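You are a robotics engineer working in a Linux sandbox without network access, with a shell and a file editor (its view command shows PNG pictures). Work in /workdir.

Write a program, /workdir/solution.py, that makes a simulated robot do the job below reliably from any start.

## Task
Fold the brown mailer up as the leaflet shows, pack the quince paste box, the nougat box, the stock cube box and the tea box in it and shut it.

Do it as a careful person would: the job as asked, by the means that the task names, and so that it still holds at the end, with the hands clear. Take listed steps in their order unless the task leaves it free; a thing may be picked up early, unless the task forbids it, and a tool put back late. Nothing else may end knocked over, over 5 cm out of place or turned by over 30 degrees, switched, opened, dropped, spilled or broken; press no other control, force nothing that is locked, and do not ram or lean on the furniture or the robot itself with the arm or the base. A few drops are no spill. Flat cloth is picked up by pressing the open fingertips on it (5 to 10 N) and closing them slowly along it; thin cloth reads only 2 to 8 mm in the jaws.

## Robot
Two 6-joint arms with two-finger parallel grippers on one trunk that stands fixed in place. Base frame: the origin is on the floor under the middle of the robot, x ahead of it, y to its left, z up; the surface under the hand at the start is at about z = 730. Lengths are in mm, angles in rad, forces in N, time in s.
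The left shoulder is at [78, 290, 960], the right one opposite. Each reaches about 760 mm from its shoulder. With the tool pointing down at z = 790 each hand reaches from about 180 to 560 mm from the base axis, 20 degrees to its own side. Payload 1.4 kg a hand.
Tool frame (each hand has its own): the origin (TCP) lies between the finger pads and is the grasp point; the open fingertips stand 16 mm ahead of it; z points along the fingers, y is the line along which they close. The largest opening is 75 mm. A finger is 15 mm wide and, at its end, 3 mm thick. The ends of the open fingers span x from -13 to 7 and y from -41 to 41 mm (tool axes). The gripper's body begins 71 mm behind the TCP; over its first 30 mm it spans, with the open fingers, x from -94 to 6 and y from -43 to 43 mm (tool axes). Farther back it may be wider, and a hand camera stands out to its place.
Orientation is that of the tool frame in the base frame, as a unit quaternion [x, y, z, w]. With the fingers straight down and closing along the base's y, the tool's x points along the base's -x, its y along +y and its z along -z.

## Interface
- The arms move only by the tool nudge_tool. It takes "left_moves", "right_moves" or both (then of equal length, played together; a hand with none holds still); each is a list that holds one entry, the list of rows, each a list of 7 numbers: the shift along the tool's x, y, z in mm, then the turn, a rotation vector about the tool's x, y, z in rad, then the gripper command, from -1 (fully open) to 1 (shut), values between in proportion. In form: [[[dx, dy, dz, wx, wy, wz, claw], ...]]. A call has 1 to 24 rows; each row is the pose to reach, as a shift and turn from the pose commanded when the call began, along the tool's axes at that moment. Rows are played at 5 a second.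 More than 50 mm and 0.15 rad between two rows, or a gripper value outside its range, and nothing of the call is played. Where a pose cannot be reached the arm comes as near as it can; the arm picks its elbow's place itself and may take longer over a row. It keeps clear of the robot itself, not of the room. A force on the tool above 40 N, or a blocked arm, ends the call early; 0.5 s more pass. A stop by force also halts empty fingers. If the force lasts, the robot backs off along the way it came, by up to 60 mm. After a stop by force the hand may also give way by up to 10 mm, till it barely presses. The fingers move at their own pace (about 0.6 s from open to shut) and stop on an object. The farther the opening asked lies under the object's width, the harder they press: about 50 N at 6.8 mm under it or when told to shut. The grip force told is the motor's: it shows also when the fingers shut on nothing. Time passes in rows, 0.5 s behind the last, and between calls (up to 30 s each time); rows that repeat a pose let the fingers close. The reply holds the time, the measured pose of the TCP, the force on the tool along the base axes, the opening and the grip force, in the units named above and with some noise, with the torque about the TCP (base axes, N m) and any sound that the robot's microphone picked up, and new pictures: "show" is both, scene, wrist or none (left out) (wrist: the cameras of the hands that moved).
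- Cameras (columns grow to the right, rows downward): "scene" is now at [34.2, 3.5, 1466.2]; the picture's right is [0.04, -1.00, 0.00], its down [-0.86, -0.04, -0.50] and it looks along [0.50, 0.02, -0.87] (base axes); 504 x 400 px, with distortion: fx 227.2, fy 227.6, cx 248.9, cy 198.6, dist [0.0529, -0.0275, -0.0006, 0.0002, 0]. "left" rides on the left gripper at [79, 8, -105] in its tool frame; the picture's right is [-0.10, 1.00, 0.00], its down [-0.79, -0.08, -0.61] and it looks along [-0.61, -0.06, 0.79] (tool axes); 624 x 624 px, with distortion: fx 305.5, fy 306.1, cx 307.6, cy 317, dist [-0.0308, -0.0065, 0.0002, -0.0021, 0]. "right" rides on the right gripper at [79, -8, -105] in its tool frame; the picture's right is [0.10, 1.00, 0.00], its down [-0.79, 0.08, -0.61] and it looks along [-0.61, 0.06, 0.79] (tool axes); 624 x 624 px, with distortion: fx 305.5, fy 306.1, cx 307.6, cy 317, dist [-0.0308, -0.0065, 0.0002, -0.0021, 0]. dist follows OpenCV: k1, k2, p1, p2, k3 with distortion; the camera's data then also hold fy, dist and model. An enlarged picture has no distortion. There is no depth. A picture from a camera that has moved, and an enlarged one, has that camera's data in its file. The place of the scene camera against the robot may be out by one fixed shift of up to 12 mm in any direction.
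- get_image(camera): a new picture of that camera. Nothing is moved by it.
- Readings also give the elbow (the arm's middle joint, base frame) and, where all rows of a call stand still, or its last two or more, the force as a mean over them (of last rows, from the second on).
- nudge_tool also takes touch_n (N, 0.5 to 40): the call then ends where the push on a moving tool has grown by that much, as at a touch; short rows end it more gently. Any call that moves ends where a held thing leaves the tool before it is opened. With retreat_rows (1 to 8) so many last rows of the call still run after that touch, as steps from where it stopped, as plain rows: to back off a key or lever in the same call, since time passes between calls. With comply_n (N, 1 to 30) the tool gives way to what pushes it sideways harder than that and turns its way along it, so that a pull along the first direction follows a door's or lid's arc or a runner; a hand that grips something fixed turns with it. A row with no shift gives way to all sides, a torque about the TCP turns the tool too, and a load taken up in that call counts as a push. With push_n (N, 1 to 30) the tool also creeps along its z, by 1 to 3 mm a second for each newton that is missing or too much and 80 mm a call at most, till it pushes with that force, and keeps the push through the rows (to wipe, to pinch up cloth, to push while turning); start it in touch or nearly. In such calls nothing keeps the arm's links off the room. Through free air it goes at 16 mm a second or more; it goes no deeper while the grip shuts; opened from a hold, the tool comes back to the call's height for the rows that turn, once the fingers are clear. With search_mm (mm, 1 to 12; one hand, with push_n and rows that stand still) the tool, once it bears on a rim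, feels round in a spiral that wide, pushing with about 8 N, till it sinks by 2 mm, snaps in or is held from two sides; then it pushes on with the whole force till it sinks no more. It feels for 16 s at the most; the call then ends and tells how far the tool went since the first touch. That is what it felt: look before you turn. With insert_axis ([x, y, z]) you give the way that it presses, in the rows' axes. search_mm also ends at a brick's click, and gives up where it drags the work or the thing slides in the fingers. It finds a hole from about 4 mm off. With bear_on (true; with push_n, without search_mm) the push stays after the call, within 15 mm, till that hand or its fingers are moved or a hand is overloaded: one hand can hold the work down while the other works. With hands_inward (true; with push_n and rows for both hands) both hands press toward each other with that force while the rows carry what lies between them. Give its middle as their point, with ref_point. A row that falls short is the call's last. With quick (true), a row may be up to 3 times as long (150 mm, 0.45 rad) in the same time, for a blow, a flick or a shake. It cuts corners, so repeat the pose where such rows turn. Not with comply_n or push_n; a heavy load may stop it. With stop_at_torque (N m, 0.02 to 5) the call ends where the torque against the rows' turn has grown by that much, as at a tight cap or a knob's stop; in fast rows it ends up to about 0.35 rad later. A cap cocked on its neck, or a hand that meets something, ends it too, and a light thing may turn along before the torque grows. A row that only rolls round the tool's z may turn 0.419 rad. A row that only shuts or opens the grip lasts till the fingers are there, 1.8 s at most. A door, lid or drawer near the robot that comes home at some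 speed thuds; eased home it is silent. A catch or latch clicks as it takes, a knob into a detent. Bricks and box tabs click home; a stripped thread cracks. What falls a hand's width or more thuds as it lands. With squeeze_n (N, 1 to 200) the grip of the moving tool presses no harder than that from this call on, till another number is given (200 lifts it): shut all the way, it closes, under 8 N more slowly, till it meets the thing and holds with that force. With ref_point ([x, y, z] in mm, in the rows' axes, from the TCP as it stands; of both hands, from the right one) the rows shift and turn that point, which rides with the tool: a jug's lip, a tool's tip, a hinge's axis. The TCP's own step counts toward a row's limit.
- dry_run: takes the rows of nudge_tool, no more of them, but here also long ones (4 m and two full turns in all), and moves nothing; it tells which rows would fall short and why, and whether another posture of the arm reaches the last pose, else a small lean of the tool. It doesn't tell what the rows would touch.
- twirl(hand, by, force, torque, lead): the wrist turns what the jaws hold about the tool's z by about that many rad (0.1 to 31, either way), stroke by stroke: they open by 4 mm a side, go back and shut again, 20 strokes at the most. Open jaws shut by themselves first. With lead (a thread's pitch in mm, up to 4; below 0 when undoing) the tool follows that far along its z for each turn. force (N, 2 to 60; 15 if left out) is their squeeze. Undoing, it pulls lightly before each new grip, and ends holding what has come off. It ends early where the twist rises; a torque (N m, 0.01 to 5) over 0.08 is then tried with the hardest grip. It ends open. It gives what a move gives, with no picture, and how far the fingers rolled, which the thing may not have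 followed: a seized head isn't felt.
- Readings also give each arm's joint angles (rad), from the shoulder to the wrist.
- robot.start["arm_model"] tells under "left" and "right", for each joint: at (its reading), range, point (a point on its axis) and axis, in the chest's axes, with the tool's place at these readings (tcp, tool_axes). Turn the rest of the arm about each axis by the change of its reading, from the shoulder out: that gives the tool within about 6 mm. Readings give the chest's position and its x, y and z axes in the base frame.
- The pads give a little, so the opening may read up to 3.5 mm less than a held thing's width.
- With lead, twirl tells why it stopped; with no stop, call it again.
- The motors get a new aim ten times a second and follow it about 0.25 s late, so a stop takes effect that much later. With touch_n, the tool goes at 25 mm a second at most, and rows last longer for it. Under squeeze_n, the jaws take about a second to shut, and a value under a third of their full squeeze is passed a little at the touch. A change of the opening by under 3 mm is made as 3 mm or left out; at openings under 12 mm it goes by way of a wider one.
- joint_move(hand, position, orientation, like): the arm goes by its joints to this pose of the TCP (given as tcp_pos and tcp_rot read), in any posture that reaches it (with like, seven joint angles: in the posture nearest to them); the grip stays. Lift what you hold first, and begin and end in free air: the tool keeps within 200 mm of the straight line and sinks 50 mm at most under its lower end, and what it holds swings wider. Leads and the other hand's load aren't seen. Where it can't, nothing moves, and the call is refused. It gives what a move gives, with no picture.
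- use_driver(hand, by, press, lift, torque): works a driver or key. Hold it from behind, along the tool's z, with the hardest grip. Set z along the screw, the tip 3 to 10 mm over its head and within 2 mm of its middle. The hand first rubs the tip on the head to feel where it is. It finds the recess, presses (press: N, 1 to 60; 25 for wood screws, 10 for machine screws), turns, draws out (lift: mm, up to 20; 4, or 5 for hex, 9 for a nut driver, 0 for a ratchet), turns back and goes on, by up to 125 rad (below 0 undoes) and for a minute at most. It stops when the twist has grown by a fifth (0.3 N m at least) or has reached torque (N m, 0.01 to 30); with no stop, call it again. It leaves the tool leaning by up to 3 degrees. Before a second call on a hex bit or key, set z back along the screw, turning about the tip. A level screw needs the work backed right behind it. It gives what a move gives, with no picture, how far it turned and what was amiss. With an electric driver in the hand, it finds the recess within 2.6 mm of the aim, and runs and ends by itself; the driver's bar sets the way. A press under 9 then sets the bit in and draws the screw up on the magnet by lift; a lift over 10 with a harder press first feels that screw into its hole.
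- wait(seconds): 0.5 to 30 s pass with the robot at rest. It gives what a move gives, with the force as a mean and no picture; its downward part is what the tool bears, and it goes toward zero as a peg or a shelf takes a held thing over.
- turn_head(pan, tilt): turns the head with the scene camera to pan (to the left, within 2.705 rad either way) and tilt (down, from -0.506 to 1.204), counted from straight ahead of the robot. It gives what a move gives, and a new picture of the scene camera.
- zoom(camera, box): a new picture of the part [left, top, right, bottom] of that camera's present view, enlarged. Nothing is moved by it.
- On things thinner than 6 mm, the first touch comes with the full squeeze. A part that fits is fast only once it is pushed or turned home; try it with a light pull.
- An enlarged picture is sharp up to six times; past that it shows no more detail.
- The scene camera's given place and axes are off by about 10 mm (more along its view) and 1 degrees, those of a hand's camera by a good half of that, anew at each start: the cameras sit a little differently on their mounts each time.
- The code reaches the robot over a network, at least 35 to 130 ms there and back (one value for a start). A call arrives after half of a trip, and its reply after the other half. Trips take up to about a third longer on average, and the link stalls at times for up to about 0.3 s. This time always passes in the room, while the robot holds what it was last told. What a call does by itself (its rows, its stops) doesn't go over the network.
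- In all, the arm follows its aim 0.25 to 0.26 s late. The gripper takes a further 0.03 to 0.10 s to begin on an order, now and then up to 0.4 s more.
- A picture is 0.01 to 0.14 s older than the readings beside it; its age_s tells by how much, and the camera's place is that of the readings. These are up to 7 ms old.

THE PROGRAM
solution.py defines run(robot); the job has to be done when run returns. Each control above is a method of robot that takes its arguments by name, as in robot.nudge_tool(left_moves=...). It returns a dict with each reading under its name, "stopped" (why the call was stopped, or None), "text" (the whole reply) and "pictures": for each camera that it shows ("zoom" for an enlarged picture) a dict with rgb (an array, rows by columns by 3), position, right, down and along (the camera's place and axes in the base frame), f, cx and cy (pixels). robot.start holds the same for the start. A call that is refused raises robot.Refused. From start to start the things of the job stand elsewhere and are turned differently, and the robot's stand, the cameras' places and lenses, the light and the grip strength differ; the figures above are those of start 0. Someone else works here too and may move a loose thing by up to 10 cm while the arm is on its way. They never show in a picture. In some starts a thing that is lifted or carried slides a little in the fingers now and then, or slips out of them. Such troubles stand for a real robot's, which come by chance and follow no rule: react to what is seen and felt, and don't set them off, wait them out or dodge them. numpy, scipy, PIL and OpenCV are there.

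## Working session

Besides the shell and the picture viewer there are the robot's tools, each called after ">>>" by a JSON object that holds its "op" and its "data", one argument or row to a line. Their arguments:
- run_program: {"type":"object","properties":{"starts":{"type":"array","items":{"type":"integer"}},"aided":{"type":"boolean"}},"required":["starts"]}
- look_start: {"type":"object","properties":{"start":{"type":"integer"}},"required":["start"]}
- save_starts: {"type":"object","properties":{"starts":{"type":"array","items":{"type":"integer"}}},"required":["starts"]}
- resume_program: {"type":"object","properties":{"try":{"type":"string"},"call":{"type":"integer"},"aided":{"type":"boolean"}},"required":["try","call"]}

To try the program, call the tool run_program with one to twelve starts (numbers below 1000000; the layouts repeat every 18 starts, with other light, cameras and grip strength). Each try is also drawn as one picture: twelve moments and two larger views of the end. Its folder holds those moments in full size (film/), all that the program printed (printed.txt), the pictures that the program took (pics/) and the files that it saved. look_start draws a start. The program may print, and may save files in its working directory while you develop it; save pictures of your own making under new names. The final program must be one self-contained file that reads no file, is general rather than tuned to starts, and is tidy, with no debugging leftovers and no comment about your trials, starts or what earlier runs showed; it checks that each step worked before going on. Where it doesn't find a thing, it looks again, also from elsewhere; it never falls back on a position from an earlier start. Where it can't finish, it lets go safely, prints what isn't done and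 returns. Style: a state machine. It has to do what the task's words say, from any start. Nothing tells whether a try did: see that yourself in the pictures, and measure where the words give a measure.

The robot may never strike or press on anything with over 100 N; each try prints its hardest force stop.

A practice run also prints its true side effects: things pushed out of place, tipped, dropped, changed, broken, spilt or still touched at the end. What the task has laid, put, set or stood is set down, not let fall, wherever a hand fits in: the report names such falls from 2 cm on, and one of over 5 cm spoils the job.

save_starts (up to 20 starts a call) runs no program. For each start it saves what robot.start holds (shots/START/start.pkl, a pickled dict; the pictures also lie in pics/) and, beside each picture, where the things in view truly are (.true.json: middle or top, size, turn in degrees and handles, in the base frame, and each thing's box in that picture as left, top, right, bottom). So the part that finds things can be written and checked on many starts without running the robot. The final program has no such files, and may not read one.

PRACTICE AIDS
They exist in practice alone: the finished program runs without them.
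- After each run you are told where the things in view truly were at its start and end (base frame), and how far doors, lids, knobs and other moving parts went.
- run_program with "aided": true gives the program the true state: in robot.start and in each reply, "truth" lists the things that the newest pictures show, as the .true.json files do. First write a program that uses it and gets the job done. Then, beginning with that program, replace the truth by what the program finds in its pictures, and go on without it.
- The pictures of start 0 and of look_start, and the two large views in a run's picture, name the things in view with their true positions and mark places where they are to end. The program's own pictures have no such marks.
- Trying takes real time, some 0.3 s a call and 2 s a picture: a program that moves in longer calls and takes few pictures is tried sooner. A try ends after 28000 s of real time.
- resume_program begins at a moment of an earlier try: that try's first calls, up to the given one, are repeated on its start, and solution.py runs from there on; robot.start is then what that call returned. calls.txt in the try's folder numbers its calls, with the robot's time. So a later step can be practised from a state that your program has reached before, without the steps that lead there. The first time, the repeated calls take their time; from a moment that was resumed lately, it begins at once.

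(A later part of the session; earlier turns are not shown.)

```bash
cd /workdir/dev; for f in y_side y_side2 y_side3 y_side4 y_pack x27 x28 x29 x30 x31 x32; do echo "#### $f"; cat $f.py; done
```

```text
#### y_side
def grip_front(job, al, xs, u, lean=27, r=24, base=None):
    base = job.base if base is None else base
    d = np.array([0, -cosd(al), sind(al)])
    R = axes(-d * cosd(lean) - np.array([xs * sind(lean), 0, 0]), x=np.array([xs, 0., 0]))
    return base @ job.grip(R, (0, 0, 16), np.array([u, -56.5, 0]) + r * d)
def side_tool(s, pitch, yaw):
    """Tool from side s, pitched down, its tail swung toward the front by yaw; camera toward the front."""
    R = axes(np.array([-s * cosd(pitch), 0, -sind(pitch)]), x=np.array([0, -1., 0]))
    return R @ rot([0, -math.radians(yaw), 0])
def ear_pose(job, s, end, wall, e, r=38, h=24, pitch=45, yaw=25, off=6.5):
    a, n = r * cosd(e) + off * sind(e), r * sind(e) - off * cosd(e)
    P = np.array([s * (95 + a), end * (56.5 + h * cosd(wall) - n * sind(wall)), h * sind(wall) + n * cosd(wall)])
    return job.base @ job.grip(side_tool(s, pitch, yaw), (0, 0, 14), P)
def ear_force(job, s, end, wall, e, f):
    return f * job.way(-s * sind(e), -end * cosd(e) * sind(wall), cosd(e) * cosd(wall))
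def flap_pose(job, s, to, ti, r, v, pitch, yaw, W=0, off=3.5):
    """Tip of the inner finger on the inner wall, r from its crease; to, ti: angles of outer and inner wall from flat."""
    tm = (to + ti) / 2
    u = 98.2 + 57.2 * cosd(to) + 6.8 * cosd(tm) + r * cosd(ti) + off * sind(ti)
    w = 57.2 * sind(to) + 6.8 * sind(tm) + r * sind(ti) - off * cosd(ti)
    R = side_tool(s, pitch, yaw); k = -s * np.sign(R[0, 1]) if abs(R[0, 1]) > 0.1 else 1
    return job.base @ job.grip(R, (0, k * (W / 2 + 1.5), 15), np.array([s * u, v, w]))
def hold_load(job, al, N, M, base=None, r=24):
    B = (job.base if base is None else base)[:3, :3]
    F = np.array([0, 0, -N]); m = np.cross(-r * np.array([0, -cosd(al), sind(al)]), F) + np.array([-M, 0, 0])
    return np.r_[B @ F, B @ m]
def bring(job, hand, xs, u, goal, al=90):
    rig = job.rig; up = lambda B: shifted(B, UP * 8)
    t = rig.track(hand).line(grip_front(job, al, xs, u, base=up(job.base)), force=np.zeros(6))
    n = int(max(gap(job.base, goal)[0] / 20, gap(job.base, goal)[1] / 0.08)) + 1
    for i in range(1, n + 1):
        t.line(grip_front(job, al, xs, u, base=up(blend(job.base, goal, i / n))))
    job.base = goal
    rig.play(t.hold(1).line(grip_front(job, al, xs, u), step=4).hold(1))
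def fold_ear(job, hand, end, wall, top=152):
    rig = job.rig; s = -SIDE[hand]
    yaw = lambda e: np.interp(e, (0, 150), (0, 35 if end > 0 else 15))
    P = lambda e, **k: ear_pose(job, s, end, wall, e, pitch=44, yaw=yaw(e), **k)
    A = P(0, off=24)
    t = job.reach(hand, shifted(A, job.way(s * 55, 0, 55)), 0).line(A, step=15)
    for e in np.arange(0, top + 1, top / 10):
        t.line(P(e), force=ear_force(job, s, end, wall, e, 2.2 * min(1, e / 20)))
    rig.play(t.hold(1)); tell(job, hand, f'ear{end}', 1, BOX)
    t = rig.track(hand)
    for e in (135, 115, 95, 75, 55):
        t.line(P(e), force=ear_force(job, s, end, wall, e, max(0, (e - 85) / 35)))
    rig.play(t.line(shifted(P(55), job.way(s * 55, 0, 55)))); tell(job, hand, 'out', 0, BOX)
    job.angles[hand + (' back ear' if end > 0 else ' front ear')] = 76
BOX = ((-150, -60, 0), (100, -60, 0), (100, 60, 0), (-150, 60, 0), (-100, 0, 100))
def flap_force(job, s, ti, f):
    return f * job.way(-s * sind(ti), 0, cosd(ti))
def straddle(job, s, w, v=-5, u=95.5, yaw=27):
    return job.base @ job.grip(side_tool(s, 90, yaw), (0, 0, 16), np.array([s * u, v, w]))
def raise_side(job, hand, xs, ug):
    rig = job.rig; s = -SIDE[hand]; holder = OTHER[hand]
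    P = lambda to, ti, r=40, W=0: flap_pose(job, s, to, ti, r, -12, np.clip(ti - 40, 35, 90), np.interp(ti, (0, 120), (10, 27)), W)
    A = shifted(P(0, 0), UP * 12)
    rig.play(job.reach(hand, shifted(A, job.way(s * 45, 0, 30)), 0).line(shifted(A, job.way(s * 40, 0, 0)), step=15),
             rig.track(holder).line(grip_front(job, 90, xs, ug, base=shifted(job.base, UP * 32)), force=np.zeros(6), step=10))
    rig.play(rig.track(hand).line(A, step=12).hold(1)); tell(job, hand, 'under', 1, BOX)
    rig.play(rig.track(hand).line(P(20, 26), step=8), rig.track(holder).line(grip_front(job, 93, xs, ug), step=8).press(hold_load(job, 90, 13, 400)).hold(1)); tell(job, hand, 'down', 0, BOX)
    for goal in (50, 70, 90):
        t = rig.track(hand)
        for to in np.arange(goal - 20, goal + 1, 5): t.line(P(to, to + 20), force=flap_force(job, s, to + 20, 1.9))
        rig.play(t.hold(1)); tell(job, hand, f'outer{goal}', goal != 70, BOX)
    for ti, W in ((125, 0), (140, 10), (160, 40), (180, 75), (200, 75), (220, 75)):
        rig.play(rig.track(hand).line(P(90, ti, 40, W), opening=W, step=8, force=flap_force(job, s, ti, 4.5)).hold(1)); tell(job, hand, f'inner{ti}', ti in (140, 180, 220), BOX)
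#### y_side2
def holder_to(job, al, N=0, M=0, lift=0, tilt=0, step=8):
    hand, xs, u = job.hold
    B = shifted(job.base, UP * lift) @ hinge(np.array([0, 56.5, 0]), np.array([-1., 0, 0]), math.radians(tilt))
    return job.rig.track(hand).line(grip_front(job, al, xs, u, base=B), force=hold_load(job, al, N, M), step=step)
def regrip(job, hand, xs, u, N=4):
    rig = job.rig; al = job.angles['front']
    rig.play(job.reach(hand, grip_front(job, al, xs, u, r=85), 40).line(grip_front(job, al, xs, u), step=12).hold(1).hold(4, 0))
    assert rig.reply[hand + '_gripper_width'] > 1; job.angles['front'] = 90; job.hold = (hand, xs, u)
    rig.play(holder_to(job, 90, N, 100))
def resync(job, tag, **k):
    sync(job, tag, **k); hand, xs, u = job.hold
    job.hold = (hand, xs, carry(inv(job.base) @ job.rig.where(hand), (0, 0, 16))[0])
def fold_ear(job, hand, end, wall, top=152):
    rig = job.rig; s = -SIDE[hand]
    yaw = lambda e: np.interp(e, (0, 150), (0, 35) if end > 0 else (10, 25))
    pitch = lambda e: 44 if end > 0 else np.interp(e, (0, 90), (50, 70))
    P = lambda e, **k: ear_pose(job, s, end, wall, e, pitch=pitch(e), yaw=yaw(e), **k)
    A = P(0, off=24)
    t = job.reach(hand, shifted(A, job.way(s * 55, 0, 55)), 0).line(A, step=15)
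    for e in np.arange(0, top + 1, top / 10):
        t.line(P(e), force=ear_force(job, s, end, wall, e, 1.8 * min(1, e / 20)))
    rig.play(t.hold(1)); tell(job, hand, f'ear{end}', 1, BOX)
    t = rig.track(hand)
    for e in (135, 115, 95, 75, 60):
        t.line(P(e), force=ear_force(job, s, end, wall, e, max(0, (e - 85) / 40)))
    rig.play(t.line(shifted(P(60), job.way(s * 55, 0, 55)))); tell(job, hand, 'out', 0, BOX)
    job.angles[hand + (' back ear' if end > 0 else ' front ear')] = 80
def raise_side(job, hand):
    rig = job.rig; s = -SIDE[hand]
    P = lambda to, ti, r=40, W=0: flap_pose(job, s, to, ti, r, -12, np.clip(ti - 40, 35, 90), np.interp(ti, (0, 120), (10, 27)), W)
    A = shifted(P(0, 0), UP * 12)
    rig.play(job.reach(hand, shifted(A, job.way(s * 45, 0, 30)), 0).line(shifted(A, job.way(s * 40, 0, 0)), step=15), holder_to(job, 85, lift=32))
    rig.play(rig.track(hand).line(A, step=12).hold(1)); tell(job, hand, 'under', 0, BOX)
    rig.play(rig.track(hand).line(P(20, 26), step=8), holder_to(job, 82).press(hold_load(job, 82, 13, 80)).hold(1)); tell(job, hand, 'down', 0, BOX)
    t = rig.track(hand)
    for to in np.arange(25, 91, 5): t.line(P(to, to + min(20, to - 19)), force=flap_force(job, s, to + 20, 1.7))
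    rig.play(t.hold(1)); tell(job, hand, f'outer', 1, BOX)
    rig.play(holder_to(job, 93, 13, 400).hold(1)); tell(job, hand, f'braced', 0, BOX)
    for ti, W in ((125, 0), (140, 10), (160, 40), (180, 75), (200, 75), (220, 75)):
        rig.play(rig.track(hand).line(P(90, ti, 40, W), opening=W, step=8, force=flap_force(job, s, ti, 3)).hold(1))
        if ti in (160, 220): tell(job, hand, f'inner{ti}', 0, BOX)
    for W, w in ((55, 20), (35, 15), (20, 14), (12, 14), (7, 14)):
        rig.play(rig.track(hand).line(straddle(job, s, w, -12), opening=W, force=(0, 0, -2 * (W > 30)), step=4).hold(1))
        if W in (20, 7): tell(job, hand, f'W{W}', 0, BOX); print(rig.reply[hand + '_gripper_width'], rig.reply[hand + '_finger_force'])
#### y_side3
def brace_pose(job, xs, u, W, al=87, inner=-14, w=HALF):
    """Inner fingertip on the base at v = inner; the outer finger W from it, outside the front wall."""
    d = np.array([0, -cosd(al), sind(al)]); R = axes(-d * cosd(27) - np.array([xs * sind(27), 0, 0]), x=np.array([xs, 0., 0]))
    k = np.sign(R[1, 1])
    return job.base @ job.grip(R, (3, k * W / 2, 16), np.array([u, inner, w]))
def side_pose(job, s, to, ti, r=40, W=0, v=-12):
    return flap_pose(job, s, to, ti, r, v, np.clip(ti - 40, 35, 90), np.interp(ti, (0, 120), (10, 27)), W)
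def pre_raise(job, hand):
    rig = job.rig; s = -SIDE[hand]; P = lambda *a, **k: side_pose(job, s, *a, **k)
    A = shifted(P(0, 0), UP * 12)
    rig.play(job.reach(hand, shifted(A, job.way(s * 45, 0, 30)), 0).line(shifted(A, job.way(s * 40, 0, 0)), step=15), holder_to(job, 85, lift=32))
    rig.play(rig.track(hand).line(A, step=12).hold(1))
    rig.play(rig.track(hand).line(P(20, 26), step=8), holder_to(job, 82).press(hold_load(job, 82, 13, 80)).hold(1))
    t = rig.track(hand)
    for to in np.arange(25, 91, 5): t.line(P(to, to + min(20, to - 19)), force=flap_force(job, s, to + 20, 1.7))
    for to in (75, 60, 45, 35): t.line(P(to, to + 5), force=flap_force(job, s, to, max(0, (to - 50) / 30)))
    rig.play(t.hold(1)); tell(job, hand, f'pre', 1, BOX)
def to_brace(job, N=12):
    rig = job.rig; hand, xs, u = job.hold
    rig.play(holder_to(job, 64).hold(3, 75).line(brace_pose(job, xs, u, 75, 80, w=14), step=10).line(brace_pose(job, xs, u, 75, 83), step=4).press((0, 0, -N)).hold(1)); tell(job, hand, 'pinned', 1, BOX)
    t = rig.track(hand)
    for W in (68, 61, 54, 49, 45): t.line(brace_pose(job, xs, u, W, np.interp(W, (45, 75), (87, 83))), opening=W)
    rig.play(t.hold(2)); tell(job, hand, 'braced', 1, BOX)
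def roll_side(job, hand):
    rig = job.rig; s = -SIDE[hand]; P = lambda *a, **k: side_pose(job, s, *a, **k)
    t = rig.track(hand)
    for to in np.arange(45, 91, 5): t.line(P(to, to + 12), force=flap_force(job, s, to + 12, np.interp(to, (45, 90), (0, 1.7))))
    rig.play(t.hold(1)); tell(job, hand, f'outer', 0, BOX)
    for ti, W in ((125, 0), (140, 10), (160, 40), (180, 75), (200, 75), (220, 75)):
        rig.play(rig.track(hand).line(P(90, ti, 40, W), opening=W, step=8, force=flap_force(job, s, ti, 3)).hold(1))
        if ti in (160, 180, 220): tell(job, hand, f'inner{ti}', 0, BOX)
    for W, w in ((55, 20), (35, 15), (20, 14), (12, 14), (7, 14)):
        rig.play(rig.track(hand).line(straddle(job, s, w, -12), opening=W, force=(0, 0, -2 * (W > 30)), step=4).hold(1))
        if W in (20, 12, 7): tell(job, hand, f'W{W}', W == 7, BOX); print(rig.reply[hand + '_gripper_width'], rig.reply[hand + '_finger_force'])
#### y_side4
def raise_outer(job, hand, r=27, al=82):
    rig = job.rig; s = -SIDE[hand]; P = lambda *a, **k: side_pose(job, s, *a, **k)
    A = shifted(P(0, 0, r), UP * 12)
    rig.play(job.reach(hand, shifted(A, job.way(s * 55, 0, 30)), 0).line(shifted(A, job.way(s * 50, 0, 0)), step=15), holder_to(job, al + 3, lift=36 if al < 85 else 22))
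    rig.play(rig.track(hand).line(A, step=12).hold(1))
    rig.play(rig.track(hand).line(P(20, 26, r), step=8), holder_to(job, al).press(hold_load(job, al, 13, 80)).hold(1))
    t = rig.track(hand)
    for to in np.arange(25, 91, 5): t.line(P(to, to + min(14, to - 19), r), force=flap_force(job, s, to + 20, 1.9))
    rig.play(t.hold(1)); tell(job, hand, f'outer', 0, BOX)
def fork(job, s, w, W, v=-12, outer=100.5):
    return straddle(job, s, w, v, outer - W / 2)
def roll_inner(job, hand, r=27):
    rig = job.rig; s = -SIDE[hand]; P = lambda *a, **k: side_pose(job, s, *a, **k)
    for ti, W in ((120, 0), (135, 10), (150, 30), (165, 45), (180, 45), (195, 42)):
        rig.play(rig.track(hand).line(P(90, ti, r, W), opening=W, step=8, force=flap_force(job, s, ti, 5)).hold(1))
        if ti > 130: tell(job, hand, f'inner{ti}', ti == 180, BOX)
    for W, w, N in ((38, 42, 7), (35, 32, 7), (31, 22, 6), (22, 16, 5), (14, 12, 5), (7, 10, 4)):
        rig.play(rig.track(hand).line(fork(job, s, w, W, outer=100.5 if W > 10 else 99), opening=W, force=(0, 0, -N), step=4).hold(1))
        tell(job, hand, f'W{W}', W in (31, 7), BOX); print(rig.reply[hand + '_gripper_width'], rig.reply[hand + '_finger_force'])
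def roll_inner(job, hand, r=30):
    rig = job.rig; s = -SIDE[hand]; P = lambda *a, **k: side_pose(job, s, *a, **k)
    for ti, W in ((120, 0), (135, 10), (150, 30), (165, 45), (180, 45)):
        rig.play(rig.track(hand).line(P(90, ti, r, W), opening=W, step=8, force=flap_force(job, s, ti, 5)).hold(1))
        if ti > 160: tell(job, hand, f'inner{ti}', 0, BOX)
    rig.play(holder_to(job, 85, 13, 250).hold(1)); tell(job, hand, f'eased', 0, BOX)
    for W, w, N in ((42, 52, 8), (40, 44, 6), (36, 34, 4), (31, 24, 3), (22, 18, 2)):
        rig.play(rig.track(hand).line(fork(job, s, w, W), opening=W, force=(0, 0, -N), step=4).hold(1))
        tell(job, hand, f'W{W}', W in (31, 7), BOX)
    checkpoint(job, 'w22')
    for W, w, N in ((16, 16, 2), (13, 14, 2), (10, 13, 2), (7, 13, 2)):
        rig.play(rig.track(hand).line(fork(job, s, w, W, outer=100), opening=W, force=(0, 0, -N), step=4).hold(4))
        tell(job, hand, f'W{W}', W in (31, 7), BOX); print(rig.reply[hand + '_gripper_width'], rig.reply[hand + '_finger_force'])
def soft(rig, make):
    for k in range(3):
        try:
            return rig.play(*make())
        except Trouble as e:
            if 'held thing' not in str(e): raise
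def roll_inner(job, hand, r=30):
    rig = job.rig; s = -SIDE[hand]; P = lambda *a, **k: side_pose(job, s, *a, **k)
    t = rig.track(hand)
    for ti, W in ((120, 0), (135, 10), (150, 30), (165, 45), (180, 45)):
        t.line(P(90, ti, r, W), opening=W, step=6, force=flap_force(job, s, ti, 5))
    rig.play(t.hold(1)); tell(job, hand, f'inner{ti}', 0, BOX)
    for W, w, N in ((42, 52, 8), (40, 44, 6), (36, 34, 4), (31, 24, 3), (22, 18, 2), (14, 15, 2), (10, 13, 2), (7, 13, 2)):
        soft(rig, lambda: [rig.track(hand).line(fork(job, s, w, W), opening=W, force=(0, 0, -N), step=4).hold(1 if W > 20 else 3)])
        if W < 40: tell(job, hand, f'W{W}', W in (7,), BOX)
def fold_ear(job, hand, end, wall, first=0, top=152):
    rig = job.rig; s = -SIDE[hand]
    yaw = lambda e: np.interp(e, (-60, 0, 150), (2, 2, 35) if end > 0 else (10, 10, 25))
    pitch = lambda e: np.interp(e, (-60, 0), (40, 44)) if end > 0 else np.interp(e, (0, 90), (50, 70))
    P = lambda e, **k: ear_pose(job, s, end, wall, e, r=np.interp(e, (-30, 20), (44, 38)), pitch=pitch(e), yaw=yaw(e), **k)
    A = P(first, off=24)
    t = job.reach(hand, shifted(A, job.way(s * 55, 0, 55)), 0).line(A, step=15)
    for e in np.linspace(first, top, int((top - first) / 15) + 1):
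        t.line(P(e), force=ear_force(job, s, end, wall, e, 1.8 * min(1, (e - first) / 20)))
    rig.play(t.hold(1)); tell(job, hand, f'ear{end}', 1, BOX)
    t = rig.track(hand)
    for e in (135, 115, 95, 75, 60):
        t.line(P(e), force=ear_force(job, s, end, wall, e, max(0, (e - 85) / 40)))
    rig.play(t.line(shifted(P(60), job.way(s * 55, 0, 55)))); tell(job, hand, 'out', 0, BOX)
    job.angles[hand + (' back ear' if end > 0 else ' front ear')] = 80
def refind(job, tag, **k):
    v = job.rig.look(edge_points(panel_poses(job.base, job.angles)), 100); t0 = time.time()
    job.base = spot_mailer(v, job.base, job.angles); print('spot', job.base[:2, 3], math.degrees(yaw_of(job.base)), time.time() - t0); sync(job, tag, **k)
def away(job, hand):
    job.rig.play(job.reach(hand, job.park_pose(hand), 75))
#### y_pack
def box_grasp(name, tilt, depth):
    """Tool pose in the box's frame: closing across it, camera toward -x, tail leaning that way by tilt."""
    R = rot([0, -math.radians(tilt), 0]) @ DOWN
    top = BOXES[name][2] / 2
    return pose(R, np.array([4 * sind(tilt), 0, top - depth + 6 * abs(sind(tilt))]) - R[:, 2] * 16)
PLACES = {'quince paste box': ('left', -33, 4, 0, 90, 32, 15), 'tea box': ('right', 33, 4, 0, 90, 32, 15),
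          'stock cube box': ('left', 0, -8, 19, 0, 10, 10), 'nougat box': ('right', 0, -21, 19, 180, 10, 9)}
def boxes_now(job):
    th, _ = truth(job.rig.robot.last)
    print({n[:5]: (carry(inv(job.base), np.array(t['centre']) + [4, 0, 0]).round().tolist(), round(t['yaw'] - math.degrees(yaw_of(job.base))), t['tilt']) for n, t in th.items() if n in BOXES})
def pack(job, name):
    rig = job.rig; hand, u, v, w, yaw, tilt, depth = PLACES[name]; arm = rig.arms[hand]; width = BOXES[name][1]
    near = spot_box(job.wide, name); box = fit_box(rig.look(near, 75), name, near)
    G = box_grasp(name, tilt, depth)
    A = min((box @ flat_pose(0, 0, a, 0) @ G for a in (0, np.pi)), key=lambda T: arm.solve(T)[1])
    rig.play(job.reach(hand, shifted(A, UP * 45), 75).line(A, step=12).hold(1).hold(4, width - 6))
    print(name, rig.reply[hand + '_gripper_width'], rig.reply[hand + '_finger_force'])
    B = job.base @ flat_pose(u, v, math.radians(yaw), HALF + w + BOXES[name][2] / 2) @ G
    rig.play(rig.track(hand).line(shifted(A, UP * 90), step=20))
    rig.play(job.reach(hand, shifted(B, UP * (80 - w)), width - 6).line(shifted(B, UP * 12), step=12).hold(1).line(B, step=4).hold(2)); tell(job, hand, name[:5], 0, BOX)
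    rig.play(rig.track(hand).hold(3, width + 5))
    if name == 'stock cube box':
        def P(v, roll, W):
            R = job.base[:3, :3] @ rot([math.radians(roll), 0, 0]) @ job.base[:3, :3].T @ B[:3, :3]
            k = -np.sign(R[:, 1] @ job.way(0, 1, 0))
            return job.grip(R, (0, k * W / 2, 16), job.at(0, v, 2.8 + 19 + 11))
        t = rig.track(hand).line(P(-35, 13, 55), step=5)
        for v in np.arange(-30, 7, 6): t.line(P(v, np.interp(v, (-35, 0), (13, 25)), 55))
        rig.play(t.hold(2)); tell(job, hand, 'pushed', 1, BOX)
        rig.play(rig.track(hand).line(P(-2, 25, 55), step=5)); B = arm.tool()
        rig.play(rig.track(hand).line(shifted(B, job.way(0, -20, 70)), step=12))
    else:
        rig.play(rig.track(hand).line(shifted(B, UP * (75 - w)), step=12))
    away(job, hand); sync(job, name[:5]); boxes_now(job)
#### x27
def run(robot):
    job = restore(Job, robot, '/workdir/runs/037_start11/ck_up.pkl'); rig = job.rig
    try:
        P = lambda x, y, psi: flat_pose(x, y, math.radians(psi - 90), TABLE + HALF)
        job.angles = {'front': 90, 'back': 66}
        bring(job, 'left', 1, 0, P(440, 110, -40))
        prop_ear(job, 'right')
        job.park('right')
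        rig.play(rig.track('left').line(grip_front(job, 62, 1, 0), force=np.zeros(6)).hold(3, 30).line(grip_front(job, 62, 1, 0, r=90))); job.park('left')
        job.angles['front'] = 62; job.angles['back'] = 72
        sync(job, 'free', ('front', 'back', 'lid'))
        regrip(job, 'right', 1, 45)
        bring(job, 'right', 1, 45, P(445, 25, 0))
        job.base = P(420, 0, 0); job.angles['back'] = 80
        rig.play(holder_to(job, 90, 4, 100).press(hold_load(job, 90, 10, 100)).hold(1)); resync(job, 'held')
        rig.play(holder_to(job, 90, 10, 100))
        fold_ear(job, 'left', 1, 80, top=155)
        fold_ear(job, 'left', -1, 90, top=150)
        checkpoint(job, 'ears')
        raise_side(job, 'left'); s = -1
        checkpoint(job, 'squeezed')
        for tilt in (3, 6):
            B = job.base @ hinge(np.array([0, 56.5, 0]), np.array([-1., 0, 0]), math.radians(tilt))
            rig.play(rig.track('left').line(B @ inv(job.base) @ straddle(job, s, 14, -12), force=(0, 0, -10), step=2).hold(2), holder_to(job, 92, -4, 300, tilt=tilt, step=2))
            tell(job, 'left', f'tilt{tilt}', 1, BOX)
        checkpoint(job, 'tilted')
    finally:
        sheets()
#### x28
def run(robot):
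    job = restore(Job, robot, '/workdir/runs/051_start11/ck_squeezed.pkl'); rig = job.rig
    try:
        s = -1
        rig.play(holder_to(job, 87, 12, 60).hold(2)); tell(job, 'left', 'al87', 0, BOX)
        for N in (10, 18):
            rig.play(rig.track('left').press((0, 0, -N), 3).hold(2)); tell(job, 'left', f'N{N}', 0, BOX); print(rig.reply['left_gripper_width'], rig.reply['left_finger_force'])
        rig.play(rig.track('left').press((0, 0, 0), 3).hold(3, 25)); tell(job, 'left', f'open', 0, BOX)
        v = rig.look(job.at(-95, -50, 50), 30); keep(v.rgb, 'corner')
        rig.play(rig.track('left').hold(3, 50).line(straddle(job, s, 100, -12)).hold(1)); job.park('left'); tell(job, 'left', f'out', 1, BOX)
    finally:
        sheets()
#### x29
def run(robot):
    job = restore(Job, robot, '/workdir/runs/051_start11/ck_ears.pkl'); rig = job.rig
    try:
        pre_raise(job, 'left'); job.angles['left outer'] = 50
        resync(job, 'pre', loose=('back', 'lid', 'left outer'))
        checkpoint(job, 'pre')
        to_brace(job)
        checkpoint(job, 'braced')
        roll_side(job, 'left')
        checkpoint(job, 'squeezed')
        rig.play(rig.track('left').hold(3, 50).line(straddle(job, -1, 100, -12)).hold(1)); job.park('left'); tell(job, 'left', f'out', 1, BOX)
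    finally:
        sheets()
#### x30
def run(robot):
    job = restore(Job, robot, '/workdir/runs/055_start11/ck_w22.pkl'); rig = job.rig; hand = 'left'; s = -1
    try:
        for W, w, N in ((16, 16, 2), (13, 14, 2), (10, 13, 2), (7, 13, 2)):
            for k in range(2):
                try:
                    rig.play(rig.track(hand).line(fork(job, s, w, W, outer=100), opening=W, force=(0, 0, -N), step=4).hold(4)); break
                except Trouble: pass
            tell(job, hand, f'W{W}', W in (10, 7), BOX); print(rig.reply[hand + '_gripper_width'], rig.reply[hand + '_finger_force'])
        checkpoint(job, 'squeezed')
        rig.play(rig.track('left').press((0,0,0)).hold(3, 50).line(straddle(job, -1, 100, -12)).hold(1)); job.park('left'); tell(job, 'left', f'out', 1, BOX)
    finally:
        sheets()
#### x31
def run(robot):
    global BOX
    job = restore(Job, robot, '/workdir/runs/056_start11/ck_squeezed.pkl'); rig = job.rig
    BOX = ((-120, -60, 0), (150, -60, 0), (150, 60, 0), (-120, 60, 0), (100, 0, 100))
    try:
        rig.arms['right'].aim = read_pose(rig.reply, 'right')
        rig.play(holder_to(job, 88, 10, 150))
        rig.play(rig.track('left').press((0,0,0)).hold(3, 40).line(straddle(job, -1, 100, -12)))
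        job.angles.update({'front': 86, 'back': 87, 'left outer': 90, 'left top': 90, 'left inner': 90, 'left front ear': 90, 'left back ear': 90, 'right back ear': -67})
        away(job, 'left')
        rig.play(holder_to(job, 87).hold(3, 30).line(grip_front(job, 87, 1, job.hold[2], r=90))); away(job, 'right')
        checkpoint(job, 'one')
        refind(job, 'free', loose=('back', 'lid', 'right back ear'))
        job.angles['front'] = 87
        regrip(job, 'left', -1, -45)
        bring(job, 'left', -1, -45, flat_pose(425, 0, math.radians(-98), TABLE + HALF), 90)
        rig.play(holder_to(job, 89, 12, 150)); resync(job, 'held')
        fold_ear(job, 'right', 1, 87, first=-67, top=155)
        fold_ear(job, 'right', -1, 87, top=150)
        resync(job, 'ears')
        checkpoint(job, 'ears2')
        raise_outer(job, 'right', 30, 87); job.angles['right outer'] = 90
        rig.play(holder_to(job, 88, 13, 150).hold(1))
        resync(job, 'pre', loose=('back', 'lid', 'right outer'))
        checkpoint(job, 'outer2')
        roll_inner(job, 'right')
        checkpoint(job, 'squeezed2')
    finally:
        sheets()
#### x32
def run(robot):
    global BOX
    job = restore(Job, robot, '/workdir/runs/060_start11/ck_squeezed2.pkl'); rig = job.rig
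    BOX = ((-120, -60, 0), (120, -60, 0), (120, 60, 0), (-120, 60, 0), (0, 60, 150))
    HIDE.extend(['ear', 'inner', 'outer', 'top'])
    try:
        rig.play(rig.track('right').press((0,0,0)).hold(3, 40).line(straddle(job, 1, 100, -12)))
        job.angles.update({'front': 88, 'back': 89, 'right outer': 90, 'right top': 81, 'right inner': 99, 'right front ear': 90, 'right back ear': 90})
        away(job, 'right')
        bring(job, 'left', -1, job.hold[2], flat_pose(410, 0, -np.pi / 2, TABLE + HALF), 90)
        rig.play(holder_to(job, 89).hold(3, 30).line(grip_front(job, 89, -1, job.hold[2], r=90))); away(job, 'left')
        refind(job, 'free', loose=('lid',))
        checkpoint(job, 'two')
        job.wide = rig.look([(150, -650, TABLE), (150, 650, TABLE), (800, -650, TABLE), (800, 650, TABLE)])
        for name in PLACES: pack(job, name)
        job.wide = None
        checkpoint(job, 'packed')
    finally:
        sheets()
```

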